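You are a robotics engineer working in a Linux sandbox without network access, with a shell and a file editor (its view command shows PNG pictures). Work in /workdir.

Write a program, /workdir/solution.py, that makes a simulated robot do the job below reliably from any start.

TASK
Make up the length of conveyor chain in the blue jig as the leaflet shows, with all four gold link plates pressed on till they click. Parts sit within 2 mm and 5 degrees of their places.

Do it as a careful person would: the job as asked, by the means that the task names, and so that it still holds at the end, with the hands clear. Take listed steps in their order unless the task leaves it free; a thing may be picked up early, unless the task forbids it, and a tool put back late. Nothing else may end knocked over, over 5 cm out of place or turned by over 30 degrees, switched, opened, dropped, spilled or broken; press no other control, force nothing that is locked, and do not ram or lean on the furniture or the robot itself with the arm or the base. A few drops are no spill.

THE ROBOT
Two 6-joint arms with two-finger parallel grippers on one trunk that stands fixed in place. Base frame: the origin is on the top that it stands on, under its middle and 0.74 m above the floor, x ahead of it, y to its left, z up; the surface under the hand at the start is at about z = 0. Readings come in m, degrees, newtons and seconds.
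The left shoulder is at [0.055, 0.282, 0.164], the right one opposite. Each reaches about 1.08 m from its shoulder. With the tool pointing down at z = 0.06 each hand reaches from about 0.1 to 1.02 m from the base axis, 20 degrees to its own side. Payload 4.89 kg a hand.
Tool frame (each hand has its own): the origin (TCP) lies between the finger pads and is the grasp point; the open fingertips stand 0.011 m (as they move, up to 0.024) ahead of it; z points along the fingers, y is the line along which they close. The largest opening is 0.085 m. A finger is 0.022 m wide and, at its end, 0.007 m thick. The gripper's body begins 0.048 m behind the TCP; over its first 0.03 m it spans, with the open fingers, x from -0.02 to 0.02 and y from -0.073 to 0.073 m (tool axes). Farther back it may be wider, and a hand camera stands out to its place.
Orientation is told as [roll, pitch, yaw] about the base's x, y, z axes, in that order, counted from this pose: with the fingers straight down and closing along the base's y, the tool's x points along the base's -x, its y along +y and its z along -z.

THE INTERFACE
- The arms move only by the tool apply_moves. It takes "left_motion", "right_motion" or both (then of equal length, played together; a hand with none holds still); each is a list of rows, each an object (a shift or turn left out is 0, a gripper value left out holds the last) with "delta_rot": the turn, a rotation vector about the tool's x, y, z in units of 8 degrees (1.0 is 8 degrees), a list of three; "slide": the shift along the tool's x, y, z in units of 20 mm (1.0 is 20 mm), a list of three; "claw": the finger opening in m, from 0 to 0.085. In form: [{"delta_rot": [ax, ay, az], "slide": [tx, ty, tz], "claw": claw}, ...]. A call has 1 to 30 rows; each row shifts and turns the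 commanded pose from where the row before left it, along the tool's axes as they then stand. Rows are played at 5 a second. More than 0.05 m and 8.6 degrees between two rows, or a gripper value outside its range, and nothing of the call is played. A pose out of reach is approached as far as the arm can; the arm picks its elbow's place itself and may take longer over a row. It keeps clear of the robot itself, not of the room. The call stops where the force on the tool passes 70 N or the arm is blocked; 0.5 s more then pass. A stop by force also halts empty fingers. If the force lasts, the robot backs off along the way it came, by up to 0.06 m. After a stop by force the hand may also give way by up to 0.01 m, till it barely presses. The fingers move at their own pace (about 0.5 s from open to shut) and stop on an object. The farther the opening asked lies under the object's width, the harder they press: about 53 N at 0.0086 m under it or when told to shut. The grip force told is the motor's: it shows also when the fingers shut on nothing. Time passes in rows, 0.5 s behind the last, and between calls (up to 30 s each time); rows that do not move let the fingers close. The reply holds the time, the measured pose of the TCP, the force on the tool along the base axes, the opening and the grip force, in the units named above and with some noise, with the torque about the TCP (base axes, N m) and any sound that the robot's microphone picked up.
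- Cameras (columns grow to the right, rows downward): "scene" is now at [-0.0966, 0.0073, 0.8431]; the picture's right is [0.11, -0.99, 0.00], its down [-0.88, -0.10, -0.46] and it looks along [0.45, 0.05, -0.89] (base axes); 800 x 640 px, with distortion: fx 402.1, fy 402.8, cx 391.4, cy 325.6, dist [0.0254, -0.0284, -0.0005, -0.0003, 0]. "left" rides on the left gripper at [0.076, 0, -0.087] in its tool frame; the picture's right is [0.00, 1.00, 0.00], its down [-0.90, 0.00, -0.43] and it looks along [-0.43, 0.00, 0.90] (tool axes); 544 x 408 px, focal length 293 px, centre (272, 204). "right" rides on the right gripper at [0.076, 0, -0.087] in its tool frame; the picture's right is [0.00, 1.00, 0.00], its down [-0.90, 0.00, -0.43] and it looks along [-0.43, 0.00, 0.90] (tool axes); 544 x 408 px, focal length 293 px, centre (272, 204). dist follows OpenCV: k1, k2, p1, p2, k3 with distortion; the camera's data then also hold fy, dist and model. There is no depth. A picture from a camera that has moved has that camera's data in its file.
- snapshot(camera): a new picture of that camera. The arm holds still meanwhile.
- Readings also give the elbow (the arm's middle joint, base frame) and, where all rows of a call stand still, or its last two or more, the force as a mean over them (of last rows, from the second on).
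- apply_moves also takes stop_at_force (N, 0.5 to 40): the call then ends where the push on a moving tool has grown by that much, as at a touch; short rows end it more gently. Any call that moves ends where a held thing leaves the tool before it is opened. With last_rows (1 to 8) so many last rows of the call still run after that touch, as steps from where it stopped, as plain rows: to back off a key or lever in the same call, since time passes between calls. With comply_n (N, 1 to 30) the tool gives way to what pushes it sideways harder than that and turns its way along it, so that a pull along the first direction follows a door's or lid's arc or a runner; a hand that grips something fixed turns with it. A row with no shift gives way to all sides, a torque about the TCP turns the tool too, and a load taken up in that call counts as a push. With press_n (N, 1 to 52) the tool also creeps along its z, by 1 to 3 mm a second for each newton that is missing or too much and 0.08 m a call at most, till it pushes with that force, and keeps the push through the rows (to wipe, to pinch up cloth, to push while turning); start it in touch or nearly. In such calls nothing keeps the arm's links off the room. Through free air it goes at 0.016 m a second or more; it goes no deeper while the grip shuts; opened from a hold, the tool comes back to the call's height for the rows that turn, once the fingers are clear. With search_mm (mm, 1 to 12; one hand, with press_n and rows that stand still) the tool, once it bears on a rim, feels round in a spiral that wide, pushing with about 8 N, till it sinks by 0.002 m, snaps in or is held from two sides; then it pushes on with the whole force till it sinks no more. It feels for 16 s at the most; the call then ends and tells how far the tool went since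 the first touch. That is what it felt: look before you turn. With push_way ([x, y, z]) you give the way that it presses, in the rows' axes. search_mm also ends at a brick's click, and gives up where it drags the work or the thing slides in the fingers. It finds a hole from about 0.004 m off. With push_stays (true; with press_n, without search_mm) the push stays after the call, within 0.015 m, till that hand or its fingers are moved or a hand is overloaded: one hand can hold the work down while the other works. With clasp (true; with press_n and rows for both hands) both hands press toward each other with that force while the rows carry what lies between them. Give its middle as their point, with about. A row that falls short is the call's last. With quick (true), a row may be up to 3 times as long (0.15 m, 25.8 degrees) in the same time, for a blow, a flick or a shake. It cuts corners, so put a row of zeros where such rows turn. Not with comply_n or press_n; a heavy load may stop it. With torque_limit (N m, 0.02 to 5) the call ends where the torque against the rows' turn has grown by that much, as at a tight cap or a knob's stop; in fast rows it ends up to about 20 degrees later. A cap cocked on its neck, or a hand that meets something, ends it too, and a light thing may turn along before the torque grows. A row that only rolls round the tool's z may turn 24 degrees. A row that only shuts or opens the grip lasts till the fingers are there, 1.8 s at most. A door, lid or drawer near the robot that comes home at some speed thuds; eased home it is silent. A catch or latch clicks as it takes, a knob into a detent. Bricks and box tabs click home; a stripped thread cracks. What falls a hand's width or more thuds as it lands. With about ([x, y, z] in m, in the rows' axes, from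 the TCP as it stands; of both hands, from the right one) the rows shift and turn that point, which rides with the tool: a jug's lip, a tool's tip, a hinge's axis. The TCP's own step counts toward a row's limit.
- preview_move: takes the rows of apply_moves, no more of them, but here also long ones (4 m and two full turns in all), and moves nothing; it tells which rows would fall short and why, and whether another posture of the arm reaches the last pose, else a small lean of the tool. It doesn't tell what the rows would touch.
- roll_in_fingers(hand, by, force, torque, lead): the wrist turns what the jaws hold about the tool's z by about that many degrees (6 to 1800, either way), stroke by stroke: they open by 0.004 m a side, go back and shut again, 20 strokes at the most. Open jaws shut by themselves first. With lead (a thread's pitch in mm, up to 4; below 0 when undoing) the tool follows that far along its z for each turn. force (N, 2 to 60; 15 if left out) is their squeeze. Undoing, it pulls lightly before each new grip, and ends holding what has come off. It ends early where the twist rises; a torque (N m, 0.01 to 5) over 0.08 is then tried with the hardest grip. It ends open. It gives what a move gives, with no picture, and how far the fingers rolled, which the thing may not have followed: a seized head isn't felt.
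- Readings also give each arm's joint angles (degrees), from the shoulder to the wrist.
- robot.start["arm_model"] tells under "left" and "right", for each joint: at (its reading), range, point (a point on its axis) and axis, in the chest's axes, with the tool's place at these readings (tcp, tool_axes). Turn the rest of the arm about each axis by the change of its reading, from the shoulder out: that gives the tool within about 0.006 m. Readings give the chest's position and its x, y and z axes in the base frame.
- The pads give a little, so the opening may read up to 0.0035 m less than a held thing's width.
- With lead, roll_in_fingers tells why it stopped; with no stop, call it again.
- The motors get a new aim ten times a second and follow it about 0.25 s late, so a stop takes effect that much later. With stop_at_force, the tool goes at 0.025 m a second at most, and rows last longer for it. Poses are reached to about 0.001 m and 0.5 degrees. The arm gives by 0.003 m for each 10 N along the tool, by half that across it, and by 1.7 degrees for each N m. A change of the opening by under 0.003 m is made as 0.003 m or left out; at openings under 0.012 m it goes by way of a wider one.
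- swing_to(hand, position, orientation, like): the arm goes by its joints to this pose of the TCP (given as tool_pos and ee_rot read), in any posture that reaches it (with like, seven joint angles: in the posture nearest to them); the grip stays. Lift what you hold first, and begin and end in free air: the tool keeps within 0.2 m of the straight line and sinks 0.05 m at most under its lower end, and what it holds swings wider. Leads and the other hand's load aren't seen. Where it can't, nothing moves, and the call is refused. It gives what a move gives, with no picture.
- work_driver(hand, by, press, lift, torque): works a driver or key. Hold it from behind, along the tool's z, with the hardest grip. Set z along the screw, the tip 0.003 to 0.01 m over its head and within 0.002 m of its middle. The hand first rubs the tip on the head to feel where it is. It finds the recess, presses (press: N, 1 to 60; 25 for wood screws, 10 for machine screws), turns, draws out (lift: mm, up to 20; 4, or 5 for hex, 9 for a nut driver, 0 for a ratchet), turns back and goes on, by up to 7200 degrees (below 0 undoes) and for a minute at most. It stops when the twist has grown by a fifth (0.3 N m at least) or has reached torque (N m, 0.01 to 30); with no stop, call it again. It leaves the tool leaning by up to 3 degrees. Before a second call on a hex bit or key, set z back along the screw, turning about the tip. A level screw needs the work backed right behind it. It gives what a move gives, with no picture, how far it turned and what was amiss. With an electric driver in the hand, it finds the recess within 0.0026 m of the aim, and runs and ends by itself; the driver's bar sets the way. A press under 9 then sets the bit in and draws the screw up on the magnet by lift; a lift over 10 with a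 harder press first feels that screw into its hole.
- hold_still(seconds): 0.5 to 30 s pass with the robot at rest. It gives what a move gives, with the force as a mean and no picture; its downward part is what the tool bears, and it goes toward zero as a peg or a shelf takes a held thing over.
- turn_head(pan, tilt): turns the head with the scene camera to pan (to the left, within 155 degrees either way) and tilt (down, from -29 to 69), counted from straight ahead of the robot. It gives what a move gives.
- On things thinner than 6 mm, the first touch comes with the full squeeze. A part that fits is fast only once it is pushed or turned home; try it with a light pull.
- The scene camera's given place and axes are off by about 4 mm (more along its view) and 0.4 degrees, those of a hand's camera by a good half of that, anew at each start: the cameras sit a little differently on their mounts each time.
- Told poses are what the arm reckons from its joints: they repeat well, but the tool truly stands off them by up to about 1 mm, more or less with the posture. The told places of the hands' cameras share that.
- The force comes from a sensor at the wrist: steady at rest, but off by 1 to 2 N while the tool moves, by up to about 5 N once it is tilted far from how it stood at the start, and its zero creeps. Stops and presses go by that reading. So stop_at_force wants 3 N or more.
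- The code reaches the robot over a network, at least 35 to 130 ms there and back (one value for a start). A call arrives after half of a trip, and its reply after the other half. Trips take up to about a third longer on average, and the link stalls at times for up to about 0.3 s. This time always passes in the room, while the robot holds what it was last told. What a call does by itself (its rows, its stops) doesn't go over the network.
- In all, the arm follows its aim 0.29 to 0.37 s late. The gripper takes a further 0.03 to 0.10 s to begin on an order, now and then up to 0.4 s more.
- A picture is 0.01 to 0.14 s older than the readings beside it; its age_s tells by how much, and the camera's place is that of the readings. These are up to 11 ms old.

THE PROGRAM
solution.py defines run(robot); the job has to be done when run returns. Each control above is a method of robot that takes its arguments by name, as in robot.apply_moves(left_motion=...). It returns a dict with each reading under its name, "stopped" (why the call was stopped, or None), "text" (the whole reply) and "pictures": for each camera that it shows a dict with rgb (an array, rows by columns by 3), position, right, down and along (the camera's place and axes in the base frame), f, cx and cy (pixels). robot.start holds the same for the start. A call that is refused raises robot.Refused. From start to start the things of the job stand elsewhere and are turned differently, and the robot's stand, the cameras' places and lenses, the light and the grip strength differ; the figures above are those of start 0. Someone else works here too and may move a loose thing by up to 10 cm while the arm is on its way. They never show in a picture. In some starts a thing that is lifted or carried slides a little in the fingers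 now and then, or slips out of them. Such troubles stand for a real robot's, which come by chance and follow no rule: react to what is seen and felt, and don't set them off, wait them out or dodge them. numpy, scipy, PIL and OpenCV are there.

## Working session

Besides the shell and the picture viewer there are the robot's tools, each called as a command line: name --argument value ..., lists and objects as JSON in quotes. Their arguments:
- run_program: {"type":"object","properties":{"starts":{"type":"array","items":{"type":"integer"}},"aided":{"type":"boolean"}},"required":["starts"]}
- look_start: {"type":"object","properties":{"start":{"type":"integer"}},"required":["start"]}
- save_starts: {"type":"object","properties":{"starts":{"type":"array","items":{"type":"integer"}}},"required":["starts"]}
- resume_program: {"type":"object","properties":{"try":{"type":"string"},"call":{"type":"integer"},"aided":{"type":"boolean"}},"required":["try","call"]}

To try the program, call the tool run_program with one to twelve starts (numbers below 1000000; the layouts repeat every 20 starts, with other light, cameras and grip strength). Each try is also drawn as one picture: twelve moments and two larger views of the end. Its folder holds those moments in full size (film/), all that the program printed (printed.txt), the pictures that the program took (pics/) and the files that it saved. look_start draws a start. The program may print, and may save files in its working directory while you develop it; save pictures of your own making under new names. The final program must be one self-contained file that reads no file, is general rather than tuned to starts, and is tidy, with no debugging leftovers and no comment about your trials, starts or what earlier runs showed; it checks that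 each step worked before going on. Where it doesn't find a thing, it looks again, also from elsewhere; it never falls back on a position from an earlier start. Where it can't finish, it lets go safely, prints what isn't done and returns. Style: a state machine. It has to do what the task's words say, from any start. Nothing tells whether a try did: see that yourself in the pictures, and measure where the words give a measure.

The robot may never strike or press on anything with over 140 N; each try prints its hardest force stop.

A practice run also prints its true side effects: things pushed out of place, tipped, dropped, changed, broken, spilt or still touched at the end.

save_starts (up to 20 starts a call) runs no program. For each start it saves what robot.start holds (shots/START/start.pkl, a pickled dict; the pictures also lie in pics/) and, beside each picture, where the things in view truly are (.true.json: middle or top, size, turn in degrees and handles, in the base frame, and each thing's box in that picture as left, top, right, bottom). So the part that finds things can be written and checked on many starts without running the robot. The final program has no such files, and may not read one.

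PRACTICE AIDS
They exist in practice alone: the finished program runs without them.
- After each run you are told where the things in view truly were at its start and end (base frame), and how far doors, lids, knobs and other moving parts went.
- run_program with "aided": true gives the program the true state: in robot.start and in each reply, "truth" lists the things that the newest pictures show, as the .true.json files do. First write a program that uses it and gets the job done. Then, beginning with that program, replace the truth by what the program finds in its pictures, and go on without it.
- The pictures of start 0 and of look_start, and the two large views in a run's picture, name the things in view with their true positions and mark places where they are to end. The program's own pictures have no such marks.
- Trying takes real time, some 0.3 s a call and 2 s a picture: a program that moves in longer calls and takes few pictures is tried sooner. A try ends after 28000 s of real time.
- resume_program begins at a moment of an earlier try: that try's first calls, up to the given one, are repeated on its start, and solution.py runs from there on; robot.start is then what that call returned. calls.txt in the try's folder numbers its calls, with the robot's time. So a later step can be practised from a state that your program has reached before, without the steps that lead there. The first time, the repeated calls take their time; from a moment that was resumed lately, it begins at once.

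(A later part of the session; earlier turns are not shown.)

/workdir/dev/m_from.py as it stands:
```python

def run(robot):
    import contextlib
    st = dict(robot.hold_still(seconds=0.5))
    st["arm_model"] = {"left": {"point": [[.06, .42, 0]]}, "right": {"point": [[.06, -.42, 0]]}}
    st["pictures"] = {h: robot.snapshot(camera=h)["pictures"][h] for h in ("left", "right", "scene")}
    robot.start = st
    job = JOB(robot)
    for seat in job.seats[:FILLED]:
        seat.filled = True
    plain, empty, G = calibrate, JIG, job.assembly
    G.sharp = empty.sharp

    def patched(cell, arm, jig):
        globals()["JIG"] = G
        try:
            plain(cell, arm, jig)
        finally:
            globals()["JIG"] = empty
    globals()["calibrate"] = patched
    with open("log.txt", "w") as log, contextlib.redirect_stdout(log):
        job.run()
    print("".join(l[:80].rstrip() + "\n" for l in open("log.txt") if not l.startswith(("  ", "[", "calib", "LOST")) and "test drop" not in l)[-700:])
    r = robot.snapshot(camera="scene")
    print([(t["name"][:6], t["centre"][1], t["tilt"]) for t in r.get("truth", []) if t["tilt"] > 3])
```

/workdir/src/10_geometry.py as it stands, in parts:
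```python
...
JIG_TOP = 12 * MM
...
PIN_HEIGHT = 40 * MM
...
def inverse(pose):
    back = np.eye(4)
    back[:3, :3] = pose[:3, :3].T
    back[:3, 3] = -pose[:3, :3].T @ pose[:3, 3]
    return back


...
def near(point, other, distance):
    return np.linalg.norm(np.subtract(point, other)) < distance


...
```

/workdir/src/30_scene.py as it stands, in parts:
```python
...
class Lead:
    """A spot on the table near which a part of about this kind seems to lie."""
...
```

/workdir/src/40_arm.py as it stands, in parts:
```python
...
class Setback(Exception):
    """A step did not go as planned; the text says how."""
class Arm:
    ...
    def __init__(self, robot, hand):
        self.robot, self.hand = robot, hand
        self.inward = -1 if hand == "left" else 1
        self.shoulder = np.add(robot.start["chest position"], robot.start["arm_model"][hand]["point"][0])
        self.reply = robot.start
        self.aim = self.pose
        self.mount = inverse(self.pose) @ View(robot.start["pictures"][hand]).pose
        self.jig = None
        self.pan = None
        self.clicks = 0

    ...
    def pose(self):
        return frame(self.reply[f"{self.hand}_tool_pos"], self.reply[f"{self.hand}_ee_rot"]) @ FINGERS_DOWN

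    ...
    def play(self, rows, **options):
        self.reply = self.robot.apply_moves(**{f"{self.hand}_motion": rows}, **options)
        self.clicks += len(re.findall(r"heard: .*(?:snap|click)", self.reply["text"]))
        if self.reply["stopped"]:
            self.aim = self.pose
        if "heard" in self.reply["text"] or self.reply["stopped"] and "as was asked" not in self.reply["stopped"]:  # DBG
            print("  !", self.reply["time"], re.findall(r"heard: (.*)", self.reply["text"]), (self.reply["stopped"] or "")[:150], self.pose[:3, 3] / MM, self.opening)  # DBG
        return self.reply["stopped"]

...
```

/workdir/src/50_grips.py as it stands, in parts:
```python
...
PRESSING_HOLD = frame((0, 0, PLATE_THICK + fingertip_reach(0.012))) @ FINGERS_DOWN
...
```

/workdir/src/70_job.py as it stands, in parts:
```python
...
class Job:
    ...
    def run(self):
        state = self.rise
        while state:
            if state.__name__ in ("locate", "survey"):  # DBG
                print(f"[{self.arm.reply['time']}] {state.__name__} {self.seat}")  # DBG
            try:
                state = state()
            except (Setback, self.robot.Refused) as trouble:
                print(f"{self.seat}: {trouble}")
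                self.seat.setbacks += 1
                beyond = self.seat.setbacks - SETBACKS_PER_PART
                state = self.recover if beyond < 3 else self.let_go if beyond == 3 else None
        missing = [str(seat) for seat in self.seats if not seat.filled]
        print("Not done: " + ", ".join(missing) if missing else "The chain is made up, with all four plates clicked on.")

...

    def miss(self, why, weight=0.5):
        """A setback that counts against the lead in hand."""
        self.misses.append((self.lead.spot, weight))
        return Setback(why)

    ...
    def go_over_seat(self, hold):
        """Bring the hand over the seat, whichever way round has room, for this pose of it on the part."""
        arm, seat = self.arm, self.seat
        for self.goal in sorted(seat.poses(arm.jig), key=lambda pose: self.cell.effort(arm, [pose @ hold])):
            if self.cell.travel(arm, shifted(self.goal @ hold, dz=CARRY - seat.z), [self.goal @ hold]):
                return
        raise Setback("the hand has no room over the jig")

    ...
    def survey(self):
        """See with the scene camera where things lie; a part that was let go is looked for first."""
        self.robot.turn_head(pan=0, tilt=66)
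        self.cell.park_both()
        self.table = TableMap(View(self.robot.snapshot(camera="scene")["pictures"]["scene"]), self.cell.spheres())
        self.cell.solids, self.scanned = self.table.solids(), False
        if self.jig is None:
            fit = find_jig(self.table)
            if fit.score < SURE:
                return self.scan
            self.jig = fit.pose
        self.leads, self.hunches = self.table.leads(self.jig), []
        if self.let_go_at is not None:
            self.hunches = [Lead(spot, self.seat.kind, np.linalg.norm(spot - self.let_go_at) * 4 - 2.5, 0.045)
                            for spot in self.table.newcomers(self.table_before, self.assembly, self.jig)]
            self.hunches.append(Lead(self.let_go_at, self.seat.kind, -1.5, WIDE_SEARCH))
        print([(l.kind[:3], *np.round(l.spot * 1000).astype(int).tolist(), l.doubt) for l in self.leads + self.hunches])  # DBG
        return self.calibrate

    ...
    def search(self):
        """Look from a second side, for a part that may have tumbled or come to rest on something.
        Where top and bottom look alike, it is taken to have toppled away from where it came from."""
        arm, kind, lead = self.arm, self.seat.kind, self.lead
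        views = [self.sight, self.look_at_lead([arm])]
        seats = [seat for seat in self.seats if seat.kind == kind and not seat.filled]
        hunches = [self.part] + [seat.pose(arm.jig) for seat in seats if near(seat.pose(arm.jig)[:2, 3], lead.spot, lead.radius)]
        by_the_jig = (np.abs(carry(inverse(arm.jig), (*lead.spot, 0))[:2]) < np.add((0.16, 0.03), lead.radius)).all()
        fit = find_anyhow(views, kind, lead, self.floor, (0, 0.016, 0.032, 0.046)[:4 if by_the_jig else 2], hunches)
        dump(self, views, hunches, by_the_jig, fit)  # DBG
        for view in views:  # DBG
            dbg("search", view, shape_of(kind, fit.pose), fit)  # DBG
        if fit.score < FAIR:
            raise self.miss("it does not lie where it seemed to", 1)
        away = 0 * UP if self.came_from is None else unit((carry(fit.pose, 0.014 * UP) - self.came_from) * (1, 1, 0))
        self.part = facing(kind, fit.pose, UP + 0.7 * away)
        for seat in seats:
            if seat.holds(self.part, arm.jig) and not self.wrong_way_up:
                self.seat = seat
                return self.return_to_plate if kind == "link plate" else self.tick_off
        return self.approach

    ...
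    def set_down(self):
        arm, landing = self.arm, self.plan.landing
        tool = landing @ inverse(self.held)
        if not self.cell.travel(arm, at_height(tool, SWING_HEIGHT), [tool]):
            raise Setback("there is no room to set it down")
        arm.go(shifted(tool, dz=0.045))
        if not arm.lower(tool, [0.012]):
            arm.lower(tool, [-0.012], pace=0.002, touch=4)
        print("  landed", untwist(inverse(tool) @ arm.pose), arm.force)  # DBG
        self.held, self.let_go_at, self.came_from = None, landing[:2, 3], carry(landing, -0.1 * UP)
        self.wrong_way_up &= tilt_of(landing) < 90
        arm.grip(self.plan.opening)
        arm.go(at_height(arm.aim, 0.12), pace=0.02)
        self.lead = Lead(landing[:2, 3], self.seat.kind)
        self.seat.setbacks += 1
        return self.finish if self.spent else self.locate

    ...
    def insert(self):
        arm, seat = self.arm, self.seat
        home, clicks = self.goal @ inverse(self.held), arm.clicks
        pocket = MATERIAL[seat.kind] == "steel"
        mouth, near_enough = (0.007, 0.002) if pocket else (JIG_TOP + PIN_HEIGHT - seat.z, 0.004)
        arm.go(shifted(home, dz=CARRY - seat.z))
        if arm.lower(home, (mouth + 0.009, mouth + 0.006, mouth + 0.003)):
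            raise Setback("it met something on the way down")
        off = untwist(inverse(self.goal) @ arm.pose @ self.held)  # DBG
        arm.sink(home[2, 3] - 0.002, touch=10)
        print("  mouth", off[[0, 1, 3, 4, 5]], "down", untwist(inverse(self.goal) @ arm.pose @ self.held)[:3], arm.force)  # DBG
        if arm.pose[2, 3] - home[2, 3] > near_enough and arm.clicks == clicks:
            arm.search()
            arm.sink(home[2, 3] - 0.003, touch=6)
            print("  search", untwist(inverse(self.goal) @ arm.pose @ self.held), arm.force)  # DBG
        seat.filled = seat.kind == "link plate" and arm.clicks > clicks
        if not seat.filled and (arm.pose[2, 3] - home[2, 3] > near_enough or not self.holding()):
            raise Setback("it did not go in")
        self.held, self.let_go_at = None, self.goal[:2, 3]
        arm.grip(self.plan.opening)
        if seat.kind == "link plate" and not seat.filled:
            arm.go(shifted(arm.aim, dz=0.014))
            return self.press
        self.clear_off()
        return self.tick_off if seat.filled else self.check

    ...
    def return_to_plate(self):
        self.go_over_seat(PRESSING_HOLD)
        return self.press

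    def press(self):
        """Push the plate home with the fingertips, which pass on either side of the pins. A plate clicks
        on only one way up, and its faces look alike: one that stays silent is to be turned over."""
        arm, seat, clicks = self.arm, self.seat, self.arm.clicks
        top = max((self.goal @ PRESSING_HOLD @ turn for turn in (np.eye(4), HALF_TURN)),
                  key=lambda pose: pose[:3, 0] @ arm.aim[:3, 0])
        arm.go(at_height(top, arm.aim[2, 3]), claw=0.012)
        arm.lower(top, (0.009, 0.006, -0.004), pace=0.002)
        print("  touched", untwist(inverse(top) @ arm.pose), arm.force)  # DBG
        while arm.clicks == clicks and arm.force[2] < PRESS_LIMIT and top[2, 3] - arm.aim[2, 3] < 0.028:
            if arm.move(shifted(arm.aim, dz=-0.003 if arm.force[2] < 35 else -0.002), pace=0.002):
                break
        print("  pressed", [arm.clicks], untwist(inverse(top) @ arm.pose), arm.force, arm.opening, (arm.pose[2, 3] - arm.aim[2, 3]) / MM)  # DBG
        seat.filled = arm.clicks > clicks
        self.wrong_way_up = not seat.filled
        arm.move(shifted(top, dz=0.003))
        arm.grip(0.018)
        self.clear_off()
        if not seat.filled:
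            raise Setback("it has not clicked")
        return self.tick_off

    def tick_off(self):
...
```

```bash
cd /workdir; awk '/locate link plate 3/{f=1} f' runs/030_start1/log.txt | grep -v "seat off\|seat score" | cut -c1-190 | head -120
```

```text
[850.5] locate link plate 3
  #91 locate score 0.98 n 116 at [478.   -97.97  13.96] yaw 7.4 tilt 0.0 
  grip 0.1 right 0.023 0 None
  #92 approach score 0.98 n 116 at [477.77 -97.76  14.01] yaw 7.2 tilt 0.0 [-0.2   0.24  0.05 -0.   -0.   -0.14]
  gripped 0.0232 38.0 [ 0.43 -0.49 -0.01  0.01 -0.09 -0.18]
  DROP link plate 3 [163.17   0.14  62.  ] 0
link plate 3: test drop
LOST at [ 310.3 -123.3   86.1] 873.4
[875.6] survey link plate 3
[('lin', 256, -131, 1), ('lin', 276, -128, np.float64(-2.361878424828331)), ('lin', 456, -93, np.float64(-1.9068201110563312)), ('lin', 310, -123, -1.5)]
[884.9] locate link plate 3
  #93 locate score 0.68 n 116 at [ 264.17 -130.98   13.74] yaw 10.0 tilt 0.0 
  truth [([0.265, -0.13, 0.012], 8.0, 158)] fit mid [ 265.04 -130.55   11.27]
  #94 search score 0.85 n 150 at [ 265.79 -130.55    9.41] yaw 7.9 tilt 22.1 
  #95 search score 0.85 n 150 at [ 265.79 -130.55    9.41] yaw 7.9 tilt 22.1 
  grip 0.2 right 0.023 22 None
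  #96 approach score 0.92 n 142 at [ 266.28 -130.57    9.68] yaw 7.9 tilt 22.3 [ 0.55 -0.09  0.06  0.02 -0.3  -0.02]
  gripped 0.0221 37.4 [-0.2  -0.2  -0.52 -0.08  0.03 -0.21]
  #97 held score 0.92 n 99 at [310.41   8.26  63.23] yaw 90.0 tilt 0.3 [ 0.08 -0.01 -0.2  -0.02  0.13  0.03]
  mouth [ 0.25 -0.47 -0.03 -0.07 -0.17] down [ 0.14 -0.51 -0.18] [-0.5 -1.8  6.5]
  touched [-0.27 -0.36 -0.15  0.1   0.    0.19] [ 0.  -0.8  2. ]
  pressed [2] [-0.57 -1.06  0.05  0.    0.1   0.19] [ -6.1 -10.2  50.7] 0.0129 18.80000000000001
link plate 3: it has not clicked
[953.5] survey link plate 3
[('lin', 296, -126, np.float64(-1.9619205223862843)), ('lin', 310, 8, -1.5)]
[969.2] locate link plate 3
  #99 locate score 0.30 n 116 at [ 294.35 -139.18   13.77] yaw 175.7 tilt 0.0 
  truth [] fit mid [293.21 -83.75  22.88]
  #100 search score 0.51 n 135 at [295.2  -83.74  22.7 ] yaw -92.0 tilt 84.9 
  #101 search score 0.51 n 135 at [295.2  -83.74  22.7 ] yaw -92.0 tilt 84.9 
link plate 3: it does not lie where it seemed to
[1014.7] survey link plate 3
[('lin', 296, -126, np.float64(-1.9632331732734278)), ('lin', 310, 8, -1.5)]
[1022.8] locate link plate 3
  #102 locate score 0.65 n 97 at [335.67  18.95  13.92] yaw 96.3 tilt 0.0 
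  truth [([0.334, 0.019, 0.02], -83.0, 10), ([0.31, 0.072, 0.047], 90.0, 0), ([0.311, 0.009, 0.047], 90.0, 180)] fit mid [334.13  19.47  20.37]
  #103 search score 0.84 n 97 at [333.83  19.47  18.39] yaw 96.7 tilt 8.5 
  #104 search score 0.84 n 97 at [333.83  19.47  18.39] yaw 96.7 tilt 8.5 
  grip 40.9 right 0.0568 1 (array([ 0.47, -0.29, -0.  ]), 0, 9)
  #105 approach score 0.95 n 116 at [334.11  19.57  18.36] yaw 96.7 tilt 8.5 [ 0.06 -0.29  0.01  0.06 -0.01  0.02]
  gripped 0.0563 37.5 [ 0.33  0.28 -0.36  0.16 -0.04  0.2 ]
  ! 1078.5 [] stopped in row 5 (right hand): the held thing left the tool; the commanded pose is now the measured one [344.7  20.2 106.5] 0.0
link plate 3: stopped in row 5 (right hand): the held thing left the tool; the commanded pose is now the measured one
LOST at [344.7  20.3 106.4] 1079.4
[1079.4] survey link plate 3
[('lin', 358, 47, np.float64(-2.3811198781730836)), ('lin', 345, 20, -1.5)]
[1091.6] locate link plate 3
  #106 locate score 0.84 n 116 at [345.59  25.68  14.04] yaw 96.7 tilt 0.0 
  grip 40.5 right 0.0568 0 (array([ 0.47, -0.29, -0.  ]), 0, 0)
  #107 approach score 0.91 n 116 at [345.12  25.32  14.35] yaw 96.6 tilt 0.0 [-0.3   0.51  0.32  0.03 -0.   -0.06]
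  gripped 0.0568 37.6 [ 0.61  0.59 -1.56 -0.41  0.02 -0.07]
  landed [ 0.28  0.71 -0.56  0.    0.1  -0.1 ] [ 0.3 -0.8  1.4]
[1140.9] locate link plate 3
  #108 locate score 0.97 n 116 at [ 472.14 -286.51   -0.26] yaw 136.7 tilt 0.0 
  grip 6.7 right 0.025 63 (array([ 0.55, -0.38,  0.03]), 121, 58)
  #109 approach score 0.98 n 116 at [ 471.44 -286.26   -0.17] yaw 136.7 tilt 0.0 [ 0.69  0.3   0.09  0.   -0.01  0.04]
  gripped 0.0235 37.9 [-0.34  0.39 -0.86  0.15 -0.01  0.14]
  landed [-0.03 -0.49 -0.06 -0.   -0.1  -0.  ] [ 0.1 -1.2  0. ]
[1176.2] locate link plate 3
  #110 locate score 0.94 n 116 at [ 539.01 -373.22   -0.27] yaw 132.0 tilt 0.0 
  grip 0.0 right 0.023 0 None
  #111 approach score 0.92 n 116 at [ 538.7  -373.44   -0.34] yaw 132.1 tilt 0.0 [ 0.04  0.38 -0.07  0.   -0.02  0.05]
  gripped 0.0216 37.7 [-0.51  0.34 -0.07 -0.   -0.02 -0.11]
  #112 held score 0.89 n 96 at [309.54   7.97  63.14] yaw -89.8 tilt 0.1 [ 0.01 -0.01 -0.19  0.01 -0.11  0.05]
  mouth [ 0.07  0.12  0.16 -0.05  0.05] down [-0.53  0.33  5.47] [ 0.4 -0.5  1.3]
  ! 1215.8 [] stopped in row 2 (right hand): it sank and bears again, or is held from two sides; the commanded pose is now the measured one [309.3   7.5  72.3] 0.0216
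  search [ 0.7  -0.56  3.57 -0.04 -0.35  0.85] [ 0.8 -0.8  1. ]
  touched [-0.32  0.33 -4.39 -0.05  0.13  0.1 ] [ 0.1 -0.4  1.7]
  ! 1235.8 [] stopped in row 3 (right hand): the held thing left the tool; the commanded pose is now the measured one [312.4   9.3  76.7] 0.0095
  pressed [2] [-1.21 -2.47 -4.19  0.45  0.03  0.  ] [ 1.4 -1.1  2.9] 0.0095 0.0
link plate 3: it has not clicked
[1240.8] survey link plate 3
[('lin', 361, 49, np.float64(-2.236532336711875)), ('lin', 310, 8, -1.5)]
[1258.4] locate link plate 3
  #114 locate score 0.26 n 116 at [369.34  23.48  13.79] yaw 86.2 tilt 0.0 
  truth [([0.309, 0.008, 0.051], -90.0, 180), ([0.31, 0.072, 0.047], 90.0, 0), ([0.309, 0.008, 0.047], 90.0, 180)] fit mid [378.72  14.92  20.2 ]
  #115 search score 0.46 n 136 at [376.73  14.91  20.03] yaw 89.2 tilt 85.4 
  #116 search score 0.46 n 136 at [376.73  14.91  20.03] yaw 89.2 tilt 85.4 
link plate 3: it does not lie where it seemed to
[1302.5] survey link plate 3
[('lin', 361, 49, np.float64(-2.2365383015461484)), ('lin', 310, 8, -1.5)]
[1312.6] locate link plate 3
  #117 locate score 0.56 n 116 at [278.81  33.55  13.74] yaw 90.2 tilt 0.0 
  truth [([0.309, 0.008, 0.051], -90.0, 180), ([0.31, 0.072, 0.047], 90.0, 0), ([0.309, 0.008, 0.047], 90.0, 180)] fit mid [309.15   8.01  50.15]
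  #118 search score 0.96 n 116 at [309.16   8.    48.15] yaw 90.5 tilt 0.3 
  #119 search score 0.96 n 116 at [309.16   8.    48.15] yaw 90.5 tilt 0.3 
  grip 40.0 right 0.025 0 (array([ 0.47, -0.29, -0.  ]), 0, 0)
  #120 approach score 0.94 n 116 at [309.08   8.23  48.36] yaw 90.5 tilt 0.3 [ 0.23  0.08  0.21  0.   -0.04  0.03]
  gripped 0.0235 37.3 [ 0.26  0.29 -0.97  0.1  -0.12  0.11]
  landed [ 0.43  0.4  -1.07  0.1  -0.   -0.  ] [ 0.3 -1.   0.8]
[1357.0] locate link plate 3
  #121 locate score 0.97 n 116 at [ 471.7  -286.17   -0.28] yaw 89.7 tilt 0.0 
  grip 6.7 right 0.025 63 (array([ 0.43, -0.4 ,  0.03]), 121, 58)
  #122 approach score 0.98 n 116 at [ 471.5  -285.7    -0.28] yaw 89.9 tilt 0.0 [ 0.47  0.2  -0.    0.    0.    0.15]
  gripped 0.0235 38.0 [ 0.15  0.47  0.1  -0.08 -0.1  -0.01]
  landed [ 0.23 -0.3   0.27 -0.15 -0.    0.16] [ 0.4 -1.6  0.7]
[1395.4] locate link plate 3
  #123 locate score 0.97 n 116 at [ 428.14 -384.55   -0.24] yaw 88.0 tilt 0.0 
  grip 0.0 right 0.023 0 None
  #124 approach score 0.96 n 116 at [ 428.23 -384.79   -0.29] yaw 88.0 tilt 0.0 [-0.24 -0.1  -0.05  0.   -0.01 -0.  ]
  gripped 0.0216 37.5 [-0.08  0.68 -0.42 -0.1  -0.11 -0.07]
  #125 held score 0.89 n 97 at [309.54   8.59  63.81] yaw 90.0 tilt 0.3 [ 0.23  0.05 -0.02  0.02 -0.37 -0.1 ]
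  mouth [ 0.16  1.23 -0.05  0.1   0.13] down [0.2  0.75 4.3 ] [ 0.  -0.4  0.9]
  ! 1430.8 [] stopped in row 2 (right hand): it sank and bears again, or is held from two sides; the commanded pose is now the measured one [309.9   7.2  72.8] 0.0216
  search [-0.47  0.29  4.2  -0.05 -0.5   0.14] [ 0.7 -0.5  0.8]
link plate 3: it did not go in
  #127 held score 0.90 n 97 at [309.83   8.06  63.75] yaw 90.0 tilt 0.2 [ 0.04  0.01  0.24  0.   -0.09 -0.02]
  mouth [-0.3  -0.04 -0.07 -0.2   0.09] down [0.01 0.02 4.56] [ 0.  -1.1  1.3]
  ! 1450.3 [] stopped in row 2 (right hand): it sank and bears again, or is held from two sides; the commanded pose is now the measured one [307.9   9.1  73. ] 0.0216
  search [ 1.43  1.3   4.56 -1.07  0.    0.4 ] [ 2.2 -0.7  0.9]
link plate 3: it did not go in
  #129 held score 0.90 n 97 at [308.73   7.96  64.35] yaw 90.5 tilt 0.3 [-0.05 -0.02  0.11 -0.05 -0.25  0.1 ]
  mouth [ 0.18  0.27  0.1  -0.27  0.31] down [0.   0.65 3.9 ] [ 0.7 -0.8  1.7]
  touched [-0.15  0.63 -4.01  0.13  0.07  0.18] [-0.3 -0.9  2.9]
  pressed [2] [-0.05  1.53 -3.42  0.43  0.07  0.18] [ -5.3 -11.5  51.9] 0.0129 20.40000000000003
link plate 3: it has not clicked
[1485.3] survey link plate 3
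[('lin', 310, 9, -1.5)]
[1496.4] locate link plate 3
  #131 locate score 0.47 n 116 at [281.25   3.6   13.75] yaw 95.5 tilt 0.0 
```

```bash
cd /workdir; awk '/locate link plate 2/{f=1} /locate link plate 3/{f=0} f' runs/030_start1/log.txt | grep -v "seat off\|seat score" | cut -c1-190 | head -40; grep -h -A1 "mouth" runs/02[56]*/log.txt | grep -B1 touched | grep mouth | sed 's/.*down \[//; s/\].*//' | awk '{print $3}' | sort -n | awk '{a[NR]=$1} END{print a[1],a[int(NR/2)],a[NR-3],a[NR-2],a[NR-1],a[NR],NR}'; grep -h "touched" runs/02[56]*/log.txt | sed 's/.*touched \[//; s/\].*//' | awk '{print $3}' | sort -n | awk '{a[NR]=$1} END{print a[1],a[2],a[3],a[int(NR/2)],a[NR],NR}'
```

```text
[663.6] locate link plate 2
  #79 locate score 0.98 n 116 at [462.86  15.66  13.89] yaw 7.4 tilt 0.0 
  grip 0.1 right 0.023 0 None
  #80 approach score 0.98 n 116 at [462.6   15.7   13.95] yaw 7.3 tilt 0.0 [-0.25  0.08  0.06 -0.   -0.   -0.15]
  gripped 0.0216 38.3 [-0.37  0.56 -0.07 -0.09  0.1  -0.  ]
  DROP link plate 2 [26.57 23.34 62.  ] 0
link plate 2: test drop
LOST at [332.8  13.7  85.7] 687.0
[689.2] survey link plate 2
[('lin', 478, -33, 0), ('lin', 488, -91, 0), ('lin', 450, 93, np.float64(-1.936143676959755)), ('lin', 376, 120, np.float64(-2.0428202465461567)), ('lin', 475, -32, np.float64(-1.90239392063
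[699.1] locate link plate 2
  #81 locate score 0.25 n 116 at [370.08 149.29  13.78] yaw 86.0 tilt 0.0 
  truth [([0.31, 0.135, 0.047], 90.0, 0)] fit mid [380.34  70.71  30.93]
  #82 search score 0.48 n 152 at [378.36  70.71  30.6 ] yaw 90.5 tilt 80.4 
  #83 search score 0.48 n 152 at [378.36  70.71  30.6 ] yaw 90.5 tilt 80.4 
link plate 2: it does not lie where it seemed to
[746.0] survey link plate 2
[('lin', 479, -33, 0), ('lin', 487, -91, 0), ('lin', 448, 92, np.float64(-1.9426174079977856)), ('lin', 376, 119, np.float64(-2.043203756825146)), ('lin', 476, -32, np.float64(-1.89799800635
[756.7] locate link plate 2
  #84 locate score 0.23 n 116 at [477.53  76.29  13.75] yaw 103.2 tilt 0.0 
  truth [] fit mid [456.07  61.62   9.73]
  #85 search score 0.35 n 151 at [454.09  61.36   9.61] yaw 97.4 tilt 86.6 
  #86 search score 0.35 n 151 at [454.09  61.36   9.61] yaw 97.4 tilt 86.6 
link plate 2: it does not lie where it seemed to
[790.0] survey link plate 2
[('lin', 478, -34, 0), ('lin', 488, -91, 0), ('lin', 449, 92, np.float64(-1.941490832573514)), ('lin', 376, 120, np.float64(-2.0429102017489114)), ('lin', 473, -33, np.float64(-1.90823658047
[809.4] locate link plate 2
  #87 locate score 0.98 n 116 at [469.21 -33.16  13.88] yaw 7.3 tilt 0.0 
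  grip 0.0 right 0.023 0 None
  #88 approach score 0.98 n 116 at [468.94 -33.26  13.88] yaw 7.3 tilt 0.0 [-0.28 -0.07 -0.   -0.    0.01  0.04]
  gripped 0.0235 37.7 [ 0.3  -0.41 -0.25  0.1  -0.2  -0.2 ]
  #89 held score 0.80 n 104 at [310.42  72.78  63.07] yaw 87.3 tilt 0.4 [ 1.28 -0.75 -0.06 -0.12  0.36 -2.69]
  ! 846.0 ['snap']  [309.3  69.9  68.7] 0.0232
  mouth [0.01 0.5  0.15 0.21 0.08] down [ 0.39 -0.1   0.18] [-0.1 -1.4 14.7]
0.45 1.14 1.88 2.03 2.05 2.34 68
-2.28 -2.26 -2.21 -1.48 -0.38 68
```

```bash
cd /workdir; cat src/30_scene.py src/60_measure.py
```

```text
# ---------------------------------------------------------------------------------- survey

def disc(diameter):
    return cv2.getStructuringElement(cv2.MORPH_ELLIPSE, (diameter, diameter))


def opened(mask, diameter):
    return cv2.morphologyEx(mask.astype(np.uint8), cv2.MORPH_OPEN, disc(diameter)) > 0


def closed(mask, diameter):
    return cv2.morphologyEx(mask.astype(np.uint8), cv2.MORPH_CLOSE, disc(diameter)) > 0


def grown(mask, diameter):
    return cv2.dilate(mask.astype(np.uint8), disc(diameter)) > 0


def patches(mask, least):
    """The mask's connected patches of at least so many cells, largest first."""
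    _, labels, stats, _ = cv2.connectedComponentsWithStats(mask.astype(np.uint8))
    areas = stats[1:, cv2.CC_STAT_AREA]
    return [labels == label + 1 for label in np.argsort(-areas) if areas[label] >= least]


def hull_of(mask):
    hull = np.zeros(mask.shape, np.uint8)
    cv2.fillConvexPoly(hull, cv2.convexHull(cv2.findNonZero(mask.astype(np.uint8))), 1)
    return hull > 0


@dataclass(eq=False)
class Lead:
    """A spot on the table near which a part of about this kind seems to lie."""
    spot: np.ndarray
    kind: str
    doubt: float = 0.0
    radius: float = 0.035


class TableMap:
    """A picture laid flat on the table and sorted by colour, with the wood as the reference."""
    CELL = 2 * MM

    def __init__(self, view, robot_spheres):
        self.view = view
        x, y = np.meshgrid(np.arange(-0.1, 1.0, self.CELL), np.arange(-0.9, 0.9, self.CELL), indexing="ij")
        self.grid = np.stack([x, y, np.zeros_like(x)], -1)
        coarse = self.grid[::2, ::2]
        rays = unit(coarse - view.eye)
        seen = view.shows(coarse.reshape(-1, 3)).reshape(rays.shape[:2]) & (rays @ view.pose[:3, 2] > 0)
        for *centre, radius in robot_spheres:
            if not near(centre, view.eye, radius + 0.03):
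                seen &= rays @ (centre - view.eye) < np.sqrt(np.sum((centre - view.eye) ** 2) - radius ** 2)
        self.seen = np.kron(seen, np.ones((2, 2), bool))[:x.shape[0], :x.shape[1]]
        light = cv2.GaussianBlur(view.sample(view.project(self.grid)), (0, 0), 0.6)
        red, green, blue = np.log(as_shown(light) + 6).transpose(2, 0, 1)
        middle = self.seen & (x > 0.05) & (x < 0.55) & (np.abs(y) < 0.6)
        warmth, yellowness = red - blue, green - blue
        wood = np.percentile(warmth[middle], 65)
        self.warmth = warmth - wood
        self.wood = self.seen & (np.abs(self.warmth) < 0.2)
        self.yellowness = yellowness - np.median(yellowness[middle & self.wood])
        share = cv2.blur(self.wood.astype(np.float32), (61, 61))
        near_wood = (cv2.blur(green * self.wood, (61, 61)) + 0.02 * np.median(green[middle & self.wood])) / (share + 0.02)
        self.brightness = green - near_wood
        self.gold = self.seen & (self.yellowness > 0.25)
        self.dark = self.seen & (self.brightness < -0.5) & (self.warmth < -0.15) & ~self.gold
        self.steel = self.seen & (self.warmth < -0.3) & (self.brightness > -0.35)
        self.table = hull_of(patches(opened(self.wood, 9), 1)[0])

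    def jig_guesses(self):
        """Poses, either way round, of each blue patch that is as large as the jig."""
        blue = closed(self.table & self.seen & (self.warmth < -1.0), 9)
        for patch in patches(blue, 4000):
            (x, y), (a, b), angle = cv2.minAreaRect(self.grid[patch][:, :2].astype(np.float32) / MM)
            if 300 < max(a, b) < 440 and 80 < min(a, b) < 150:
                middle = self.view.dropped(np.array([x, y, 0]) * MM, JIG_TOP)
                for turn in (0, 180):
                    yield frame((*middle[:2], 0), (0, 0, angle + turn + 90 * (a < b))) @ frame((0, -0.014, 0))

    def leaflet_patch(self):
        pale = self.table & self.seen & (self.warmth < -0.3) & (self.brightness > 0.15)
        return next(iter(patches(opened(closed(opened(pale, 3), 5), 9), 3000)), None)

    def solids(self):
        """The wall behind the table and the leaflet, each as planes (outward normal, offset)."""
        found = [np.array([[-1, 0, 0, -self.grid[self.table][:, 0].max()]])]
        patch = self.leaflet_patch()
        if patch is not None:
            columns = np.flatnonzero(patch.any(0))
            foot = self.grid[patch.argmax(0)[columns], columns][:, :2]
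            way = cv2.fitLine(foot[len(foot) // 4:-len(foot) // 4].astype(np.float32), cv2.DIST_L1, 0, 1e-4, 1e-4).ravel()
            front = np.sign(way[1]) * np.array([-way[1], way[0]])
            along = foot[np.abs((foot - way[2:]) @ front) < 0.015] @ way[:2]
            lean = unit(np.array([*front, 0.5]))
            found.append(np.array([[*lean, lean[:2] @ way[2:]], [0, 0, 1, 0.27],
                                   [*way[:2], 0, along.max() + 0.005], [*-way[:2], 0, 0.005 - along.min()]]))
        return found

    def leads(self, jig):
        """Where loose parts seem to lie, apart from the jig."""
        free = self.table & ~grown(~self.table, 9)
        flat = carry(inverse(jig), self.view.dropped(self.grid, JIG_TOP / 2)) / MM
        free &= (np.abs(flat[..., 0]) > 191) | (np.abs(flat[..., 1] - 14) > 60)
        leaflet = self.leaflet_patch()
        if leaflet is not None:
            free &= ~grown(hull_of(leaflet), 7)
        off_rest = free.copy()
        for patch in patches(opened(closed((self.dark | grown(self.gold, 7)) & free, 5), 25), 2000):
            box = cv2.boxPoints(cv2.minAreaRect(cv2.findNonZero(patch.astype(np.uint8))))
            off_rest &= ~grown(cv2.fillConvexPoly(np.zeros(patch.shape, np.uint8), box.round().astype(int), 1), 7)
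        found = []
        for mask, kind, level, area in ((closed(self.gold & free, 5), "link plate", REST_TOP, 330),
                                        (closed(opened(self.dark & off_rest, 2), 5), "roller link", 0.016, 500),
                                        (closed(opened(self.steel & off_rest, 3), 5), "pin link", 0.008, 750)):
            for patch in patches(opened(mask, 3), 70):
                spots = self.view.dropped(self.grid[patch], level)[:, :2].astype(np.float32)
                count = max(1, round(len(spots) / area))
                middles = cv2.kmeans(spots, count, None, (cv2.TERM_CRITERIA_MAX_ITER, 20, 0), 3, cv2.KMEANS_PP_CENTERS)[2]
                forked = kind == "pin link" and len(spots) / count > 540
                found += [Lead(spot.astype(float), "carrier link" if forked else kind, int(len(spots) < 0.4 * area))
                          for spot in middles]
        return found

    def newcomers(self, before, assembly, jig):
        """The spots where something has come to lie since the map `before`, but for the parts in their seats."""
        change = np.abs(self.brightness - before.brightness) + np.abs(self.warmth - before.warmth)
        fresh = (change > 0.4) & self.table & self.seen & before.seen & ~self.wood & ~grown(before.gold & ~self.gold, 7)
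        seated, back = np.zeros_like(fresh), inverse(jig)
        for shape, pose, _ in assembly.members[1:]:
            own = inverse(pose) @ back
            round_it = np.linalg.norm(self.grid - (jig @ pose)[:3, 3], axis=2) < 0.1
            seated[round_it] |= shape.hides(carry(own, self.grid[round_it]), carry(own, self.view.eye))
        return [self.view.dropped(self.grid[patch], 0.016)[:, :2].mean(0)
                for patch in patches(closed(opened(fresh & ~grown(seated, 7), 3), 9), 25)]

    def clutter(self, but):
        """Whatever lies on the table, but for the thing at the given spot, as spheres."""
        spots = self.grid[::5, ::5][(self.table & self.seen & opened(~self.wood, 3))[::5, ::5]]
        spots = spots[np.linalg.norm(spots[:, :2] - but, axis=1) > 0.06]
        return np.c_[spots[:, :2], np.tile([0.03, 0.018], (len(spots), 1))]

    @cached_property
    def free_spots(self):
        """A few spots well inside the table with bare wood all round, the roomiest first."""
        bare = self.table & closed(self.wood, 5)
        room = cv2.distanceTransform(bare.astype(np.uint8), cv2.DIST_L2, 3) * self.CELL
        room *= (self.grid[..., 0] > 0.15) & (self.grid[..., 0] < 0.55) & (np.abs(self.grid[..., 1]) < 0.5)
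        spots = []
        while room.max() > 0.06 and len(spots) < 8:
            spots.append(self.grid[np.unravel_index(room.argmax(), room.shape)][:2])
            room *= np.linalg.norm(self.grid[..., :2] - spots[-1], axis=2) > 0.12
        return spots

# ---------------------------------------------------------------------------------- measuring

CLEAR, SURE, FAIR = 0.72, 0.62, 0.52


def best_of(fits):
    return max(fits, key=lambda fit: fit.score, default=Fit(np.eye(4), 0.0, 0))


def jolts(steps, sizes):
    """Small changes of pose: each of the six steps (mm and degrees) by itself, at these sizes either way."""
    return [twist(sign * size * step) for step in np.diag(steps) if step.any() for size in sizes for sign in (-1, 1)]


def shaken(fit, refit, shakes):
    """Shake a fit out of a false match, for as long as fitting anew from close by improves it."""
    while True:
        better = best_of([fit, *(refit(fit.pose @ shake) for shake in shakes)])
        if better.score < fit.score + 0.02:
            return better
        fit = better


def find_jig(table):
    return best_of(table.view.fit(JIG, guess, (10, 10, 0.5, 0.2, 0.2, 3)) for guess in table.jig_guesses())


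def sight_jig(view, guess):
    """The jig's pose in one close view, for a camera whose mount is known only roughly."""
    def refit(pose):
        return view.fit(JIG, pose, (5, 5, 5, 2, 2, 2))

    starts = [guess @ twist((0, 0, dz, 0, 0, turn)) for dz in (0, -3, 3) for turn in (0, -1, 1)]
    fit = best_of(refit(pose) for start in starts for pose in sweep([view], JIG, [start], 0.02, 1))
    return shaken(fit, refit, jolts((2, 0, 0, 0, 0, 0), (1, 2, 3)) + jolts((0, 2, 3, 1.5, 1, 1), (1,)))


def agree(sightings, mount, jig):
    """The camera's mount and the jig's pose that suit all sightings (view, fit) best, and the pixels
    by which these still differ."""
    level = frame((*jig[:2, 3], 0), (0, 0, yaw_of(jig)))
    points = [view.outline(JIG, fit.pose)[0] for view, fit in sightings]
    pixels = [view.project(carry(fit.pose, own)) for (view, fit), own in zip(sightings, points)]

    def misfit(step):
        misses = [0.15 * step / (3, 3, 3, 0.4, 0.4, 0.4, 50, 50, 1, 0.2, 0.2, 10)]
        for (view, _), own, seen in zip(sightings, points, pixels):
            view.pose = view.tool @ mount @ twist(step[:6])
            misses.append((view.project(carry(level @ twist(step[6:]), own)) - seen).ravel() / len(own) ** 0.5)
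        return np.concatenate(misses)

    step = least_squares(misfit, np.zeros(12), diff_step=1e-4, x_scale=1.0).x
    return mount @ twist(step[:6]), level @ twist(step[6:]), np.linalg.norm(misfit(step)) / len(sightings) ** 0.5


def calibrate(cell, arm, jig):
    """Look at the jig from all round, and solve for its pose and for where the camera truly sits."""
    stations = [jig @ frame((along, 0, HOVER), (0, lean, 90 + turn)) @ FINGERS_DOWN
                for along, turn, lean in ((0, 0, 0), (0, 0, -30), (0.1, 90, 0), (-0.1, -90, 0), (0, 180, 0))]
    sightings = []
    for station in sorted(stations, key=lambda pose: -arm.inward * arm.roll(pose)):
        if cell.travel(arm, station, claw=0.085):
            view = arm.look()
            sightings.append((view, sight_jig(view, jig)))
    for _ in range(3):
        least = max(SURE, best_of(fit for _, fit in sightings).score - 0.11)
        clear = [(view, fit) for view, fit in sightings if fit.score > least]
        if len(clear) < 3:
            raise Setback(f"the {arm.hand} camera did not get a clear sight of the jig")
        mount, jig, discord = agree(clear, arm.mount, jig)
        print("calib", arm.hand, untwist(inverse(arm.mount) @ mount), jig[:3, 3] / MM, f"{yaw_of(jig):.2f} {discord:.2f}", np.array([fit.score for _, fit in sightings]))  # DBG
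        for view, _ in sightings:
            view.pose = view.tool @ mount
        sightings = [(view, view.fit(JIG, jig, (2, 2, 2, 1, 1, 1))) for view, _ in sightings]
    for view, fit in sightings:  # DBG
        dbg("jig", view, JIG, fit, jig)  # DBG
    if discord > 1:
        raise Setback(f"the {arm.hand} camera's sights of the jig do not agree")
    arm.mount, arm.jig = mount, jig


LYING_FLAT = (3, 3, 0.5, 0.2, 0.2, 6)
LYING_ANYHOW = (8, 8, 8, 15, 15, 15)


def shape_of(kind, pose):
    return (SHAPES if tilt_of(pose) < 20 else TUMBLED_SHAPES)[kind]


def facing(kind, pose, way=UP):
    """Of the poses in which a part looks the same, the one with its top most nearly this way."""
    if kind in THICKNESS and pose[:3, 2] @ way < 0:
        pose = pose @ frame((0, 0, THICKNESS[kind]), (180, 0, 0))
    return pose @ HALF_TURN if kind != "carrier link" and pose[2, 1] < -0.1 else pose


def weighed(view, kind, fit, floor):
    """The fit, marked down as far as the part would be out of sight, and void where it would be
    sunk in the table or would be a carrier link without its fork."""
    shape, eye = shape_of(kind, fit.pose), carry(inverse(fit.pose), view.eye)
    exposed = fit.count / max(np.sum(~shape.hides(shape.edges(eye)[0], eye)), 1)
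    sunk = carry(fit.pose, TUMBLED_SHAPES[kind].sharp[:, :3])[:, 2].min() < floor - 0.004
    forkless = kind == "carrier link" and view.judge(shape_of("pin link", fit.pose), fit.pose).score > fit.score + 0.17
    return Fit(fit.pose, 0.0 if sunk or forkless else fit.score * min(exposed / 0.7, 1.0), fit.count)


def find_flat(view, kind, lead, floor):
    """The best fit of a part that stands upright on the table, or of a link plate on its rest."""
    turns = range(0, 360 if kind == "carrier link" else 180, 6)
    levels = (REST_TOP, 0) if kind == "link plate" else (0,)
    guesses = [frame((*lead.spot, floor + level), (0, 0, turn)) for level in levels for turn in turns]
    return best_of(weighed(view, kind, view.fit(SHAPES[kind], guess, LYING_FLAT), floor)
                   for guess in sweep([view], SHAPES[kind], guesses, lead.radius, 6))


def borne_out(views, kind, guess, floor):
    """Fit one pose to all views; the view that likes it least gives the score."""
    guess = facing(kind, guess)
    pose = views[0].fit(shape_of(kind, guess), guess, LYING_ANYHOW, reaches=(6, 4, 3, 2, 1.5), also=views[1:]).pose
    fits = (view.fit(shape_of(kind, pose), pose, (0.3, 0.3, 0.1, 0.1, 0.1, 0.1), reaches=(1.5,)) for view in views)
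    worst = min((weighed(view, kind, fit, floor) for view, fit in zip(views, fits)), key=lambda fit: fit.score)
    return Fit(facing(kind, pose), worst.score, worst.count)


def tumbled_guesses(views, kind, lead, floor, levels):
    """Batches of poses in which a part may lie: first at rest on the table, then in any attitude
    with its lowest point near one of the levels."""
    def likely(some_views, ups, level, step):
        guesses = [frame((*lead.spot, floor + level), (0, 0, turn)) @ rest
                   for rest in [resting(kind, up) for up in ups] for turn in range(0, 360, step)]
        return sweep(some_views, TUMBLED_SHAPES[kind], guesses, lead.radius, 16, 2 * MM)

    yield likely(views, [UP, *TUMBLES[kind]], 0, 5)
    rolls = range(0, {"carrier link": 331, "pin link": 181}.get(kind, 91), 30)
    for level in levels:
        for some_views in (views, views[:1], views[1:]):
            yield likely(some_views, [frame(rpy=(roll, pitch, 0))[2, :3] for roll in rolls for pitch in (0, -24, 24, -55, 55)], level, 12)


def find_anyhow(views, kind, lead, floor, levels, hunches):
    """The best fit of a part that lies near the lead in any way at all."""
    def refit(pose):
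        return borne_out(views, kind, pose, floor)

    best, tried = best_of([]), []
    for guesses in chain([hunches], tumbled_guesses(views, kind, lead, floor, levels)):
        fit = best_of(map(refit, guesses))
        if fit.score > 0.38 and not any(alike(fit.pose, pose, 0.002, 4) for pose in tried):
            tried.append(fit.pose)
            fit = shaken(fit, refit, jolts((5, 5, 5, 8, 8, 8), (1, 2)))
        best = best_of([best, fit])
        if best.score > CLEAR:
            break
    return best


def find_in_hand(view, kind, grip, held):
    """How a part sits in the fingers; it may have slid or swung between the pads."""
    pads = view.tool @ frame((0, 0, fingertip_reach(grip.width) - 0.008))
    shape, slack = SHAPES[kind], (2, 0.5, 2, 0.5, 4, 2)
    fit = view.fit(shape, view.tool @ held, slack, pads)
    if fit.score < 0.7:
        slides = [pads @ twist((dx, 0, dz, 0, swing, 0)) @ inverse(pads) @ view.tool @ held
                  for dx, dz, swing in product((-6, -3, 0, 3, 6), (-3, 0, 3, 6, 9), (-16, -8, 0, 8, 16))]
        rough = sorted((view.fit(shape, guess, slack, pads, (4,)) for guess in slides), key=lambda fit: -fit.score)
        fit = best_of([fit] + [view.fit(shape, guess.pose, slack, pads) for guess in rough[:6]])
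    return fit
```

```bash
cd /workdir; python - <<'E'
def sub(p, *pairs):
    s=open(p).read()
    for a,b in pairs:
        assert s.count(a)==1,(p,a,s.count(a))
        s=s.replace(a,b)
    open(p,'w').write(s)
sub('src/70_job.py',
 ('np.linalg.norm(spot - self.let_go_at) * 4 - 2.5','np.linalg.norm(spot - self.let_go_at) * 9 - 2.5'),
 ('hunches = [self.part] + [seat.pose(arm.jig) for seat in seats if near(seat.pose(arm.jig)[:2, 3], lead.spot, lead.radius)]',
  'hunches = [seat.pose(arm.jig) for seat in seats if near(seat.pose(arm.jig)[:2, 3], lead.spot, lead.radius)] + [self.part]'),
 ('home, clicks = self.goal @ inverse(self.held), arm.clicks\n','home, arm.clicked = self.goal @ inverse(self.held), False\n'),
 ('(JIG_TOP + PIN_HEIGHT - seat.z, 0.004)','(JIG_TOP + PIN_HEIGHT - seat.z, 0.003)'),
 ('> near_enough and arm.clicks == clicks:','> near_enough and not arm.clicked:'),
 ('seat.kind == "link plate" and arm.clicks > clicks','seat.kind == "link plate" and arm.clicked'),
 ('        self.go_over_seat(PRESSING_HOLD)\n','        self.go_over_seat(PRESSING_HOLD)\n        self.arm.clicked = False\n'),
 ('arm, seat, clicks = self.arm, self.seat, self.arm.clicks','arm, seat = self.arm, self.seat'),
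 ('while arm.clicks == clicks and','while not arm.clicked and'),
 ('[arm.clicks]','[int(arm.clicked)]'),
 ('''        seat.filled = arm.clicks > clicks
        self.wrong_way_up = not seat.filled
''','''        seat.filled, self.wrong_way_up = arm.clicked, not arm.clicked
'''),
 ('''        if not seat.filled:
            raise Setback("it has not clicked")
        return self.tick_off
''','''        if seat.filled:
            return self.tick_off
        self.note("it has not clicked")
        self.lead, self.part = Lead(self.goal[:2, 3], seat.kind), self.goal
        return self.finish if self.spent else self.approach
'''),
 ('''                print(f"{self.seat}: {trouble}")
                self.seat.setbacks += 1
''','''                self.note(trouble)
'''),
 ('''    def miss(self, why, weight=0.5):''','''    def note(self, trouble):
        print(f"{self.seat}: {trouble}")
        self.seat.setbacks += 1

    def miss(self, why, weight=0.5):'''),
 ('''        self.lead = Lead(landing[:2, 3], self.seat.kind)
        self.seat.setbacks += 1
''','''        self.lead = Lead(landing[:2, 3], self.seat.kind)
        self.note("set down, to be taken anew")
'''))
sub('src/40_arm.py',('self.clicks = 0','self.clicked = False'),
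 ('self.clicks += len(re.findall(r"heard: .*(?:snap|click)", self.reply["text"]))','self.clicked |= bool(re.search(r"heard: .*(snap|click)", self.reply["text"]))'))
sub('src/60_measure.py',('chain([hunches], tumbled_guesses','chain(([hunch] for hunch in hunches), tumbled_guesses'))
E
grep -n "clicks" src/*.py dev/dbg.py dev/m_drop.py dev/m_from.py; dev/drop.sh 1 0.35 1.0; grep -n "" runs/030_start1/calls.txt | sed -n '1,3p'; grep -n "85[0-9]\.[0-9]" runs/030_start1/calls.txt | head -3
```

```text
src/10_geometry.py:4:links over the pins, then four link plates, each pressed on till it clicks.
src/70_job.py:335:        """Push the plate home with the fingertips, which pass on either side of the pins. A plate clicks
1880 solution.py
1:1 1.4 s apply_moves
2:2 2.5 s apply_moves
3:3 3.6 s turn_head
482:482 850.5 s apply_moves
483:483 850.8 s preview_move
484:484 852.9 s apply_moves
```

```bash
cd /workdir; grep -v "seat off\|seat score\|jig score\|^calib" runs/030_start15/log.txt | grep -A14 DROP | cut -c1-170 | head -120
```

```text
  DROP carrier link 1 [77.04 46.39 62.  ] 0
carrier link 1: test drop
LOST at [307.5 -87.5 105. ] 131.2
[131.2] survey carrier link 1
[('lin', 415, 78, 0), ('lin', 412, 19, 0), ('lin', 410, -97, 0), ('lin', 415, -39, 0), ('rol', 399, 341, 0), ('rol', 375, 233, 0), ('rol', 124, 244, 0), ('rol', 299, 237,
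[140.6] locate carrier link 1
  #13 locate score 0.37 n 172 at [367.09 -85.47   0.03] yaw 41.8 tilt 0.0 
  truth [([0.352, -0.07, 0.03], 42.0, 7)] fit mid [352.01 -70.66  30.78]
  #14 search score 0.80 n 209 at [365.42 -86.07   8.35] yaw 42.3 tilt 6.5 
  #15 search score 0.80 n 209 at [365.42 -86.07   8.35] yaw 42.3 tilt 6.5 
  grip 0.0 right 0.0413 7 None
  #16 approach score 0.81 n 211 at [365.59 -86.16   8.2 ] yaw 42.4 tilt 6.6 [ 0.07 -0.2  -0.12  0.02  0.18 -0.  ]
  gripped 0.0416 49.4 [-0.44 -0.2  -0.43 -0.12  0.13 -0.2 ]
  #17 held score 0.90 n 184 at [260.31  83.02  63.42] yaw -89.7 tilt 0.1 [ 0.15  0.56 -0.89  0.32 -0.13  0.01]
  mouth [ 0.36  0.    0.09 -0.   -0.01] down [-0.02  0.27  0.15] [ 0.3 -1.4  5.1]
--
  DROP pin link 2 [-54.52  14.23  62.  ] 0
pin link 2: test drop
LOST at [274.8  45.  104.1] 298.9
[298.9] survey pin link 2
[('lin', 414, 79, 0), ('lin', 407, -98, 0), ('lin', 412, 20, 0), ('lin', 413, -39, 0), ('rol', 398, 341, 0), ('rol', 374, 233, 0), ('rol', 124, 244, 0), ('rol', 299, 237,
[265.7] locate pin link 2
  #35 locate score 0.24 n 48 at [299.17  84.23   0.2 ] yaw 109.8 tilt 0.0 
  truth [([0.311, 0.082, 0.023], 97.0, 108), ([0.26, 0.021, 0.032], 90.0, 0)] fit mid [310.88  82.34  22.69]
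  #36 search score 0.66 n 159 at [292.08  79.98  29.09] yaw 97.3 tilt 108.6 
  #37 search score 0.66 n 159 at [292.08  79.98  29.09] yaw 97.3 tilt 108.6 
  grip 40.2 right 0.0413 5 (array([0.27, 0.4 , 0.01]), 102, 2)
  #38 approach score 0.71 n 173 at [293.    79.58  29.09] yaw 97.2 tilt 108.7 [-0.52  0.28  0.82  0.01 -0.06  0.  ]
  gripped 0.0416 49.3 [ 0.67  0.01 -0.83  0.19 -0.14  0.1 ]
  landed [-0.14 -0.3  -0.89 -0.01 -0.09  0.3 ] [ 0.3 -0.4  1.4]
[406.1] locate pin link 2
--
  DROP roller link 5 [-140.11   42.98   62.  ] 0
roller link 5: test drop
LOST at [302.2 130.5  86.3] 692.1
[694.2] survey roller link 5
[('lin', 413, 78, 0), ('lin', 412, 20, 0), ('lin', 408, -98, 0), ('lin', 413, -38, 0), ('rol', 317, 124, np.float64(-2.4335776510850344)), ('rol', 302, 130, -1.5)]
[714.0] locate roller link 5
  #75 locate score 0.33 n 147 at [302.91 127.98   0.01] yaw 127.2 tilt 0.0 
  truth [([0.26, 0.117, 0.03], 90.0, 0), ([0.302, 0.122, 0.029], 127.0, 6)] fit mid [302.67 121.65  28.79]
  #76 search score 0.71 n 215 at [302.69 120.1   14.6 ] yaw -53.5 tilt 6.2 
  #77 search score 0.71 n 215 at [302.69 120.1   14.6 ] yaw -53.5 tilt 6.2 
  grip 0.1 right 0.023 6 None
  #78 approach score 0.63 n 191 at [302.69 120.2   14.65] yaw -53.4 tilt 6.2 [-0.07  0.06  0.06 -0.01  0.03  0.09]
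  gripped 0.022 50.1 [ 0.49  0.02 -1.28  0.2   0.3  -0.2 ]
  #79 held score 0.69 n 157 at [ 260.42 -137.56   60.75] yaw -90.1 tilt 0.5 [ 0.01  0.03 -1.37 -0.06 -0.42 -0.14]
  mouth [ 0.56 -0.54 -0.09  0.15  0.16] down [ 0.28 -0.42  0.01] [ 0.6 -0.5  0.7]
--
  DROP link plate 2 [52.79 53.88 62.  ] 0
link plate 2: test drop
LOST at [314.7 -63.4  86.2] 860.9
[863.1] survey link plate 2
[('lin', 410, -92, 0), ('lin', 413, -32, 0), ('lin', 313, 132, np.float64(-1.7191893674411007)), ('lin', 320, -72, np.float64(-2.46086873993019)), ('lin', 395, 98, np.flo
[877.3] locate link plate 2
  #89 locate score 0.83 n 116 at [317.15 -63.55  14.28] yaw 78.4 tilt 0.0 
  grip 0.1 right 0.023 0 None
  #90 approach score 0.90 n 116 at [317.   -63.19  14.68] yaw 78.4 tilt 0.1 [ 0.32  0.22  0.4   0.   -0.05 -0.  ]
  gripped 0.0231 49.9 [-0.56 -0.1  -1.14 -0.1  -0.03 -0.15]
  #91 held score 0.84 n 104 at [260.99  20.79  63.32] yaw 91.9 tilt 0.6 [-0.81 -0.56 -0.21 -0.02 -0.52  2.03]
  mouth [-0.01  0.09 -0.08 -0.04 -0.19] down [-0.16 -0.32  0.47] [-0.5 -0.5  6.1]
  touched [ 0.26 -0.48 -1.31  0.17  0.19  0.11] [-0.1 -0.8  2. ]
  ! 923.6 ['snap']  [261.6  21.9  72.8] 0.0127
  pressed [2] [-0.34 -0.49  0.39  0.17 -0.11  0.11] [-4.3 -7.2 40.8] 0.0127 15.300000000000022
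--
  DROP link plate 3 [-123.38   62.61   62.  ] 0
link plate 3: test drop
LOST at [323.6 112.9  84.2] 950.9
[953.1] survey link plate 3
[('lin', 409, -84, 0), ('lin', 344, 107, 1), ('lin', 403, 111, np.float64(-2.1825682738516745)), ('lin', 344, 107, np.float64(-2.4157549783677763)), ('lin', 312, -85, np.
[963.7] locate link plate 3
  #95 locate score 0.93 n 111 at [341.19 107.84   0.01] yaw 88.6 tilt 0.0 
  grip 0.8 right 0.0568 0 (array([ 0.43,  0.28, -0.  ]), 0, 0)
  #96 approach score 0.97 n 91 at [341.1  108.03  -0.07] yaw 88.6 tilt 0.0 [ 0.19  0.09 -0.08  0.01  0.   -0.01]
  gripped 0.0568 49.4 [-0.59  0.19 -0.39  0.   -0.11  0.08]
  landed [ 0.    0.3  -0.54 -0.3   0.1   0.1 ] [ 0.4 -0.3  1.5]
[1001.7] locate link plate 3
  #97 locate score 0.96 n 116 at [425.54 284.25  -0.08] yaw 90.0 tilt 0.0 
  grip 0.1 right 0.023 0 None
  #98 approach score 0.97 n 116 at [425.28 284.29  -0.1 ] yaw 89.9 tilt 0.0 [ 0.03  0.26 -0.02 -0.    0.   -0.12]
```

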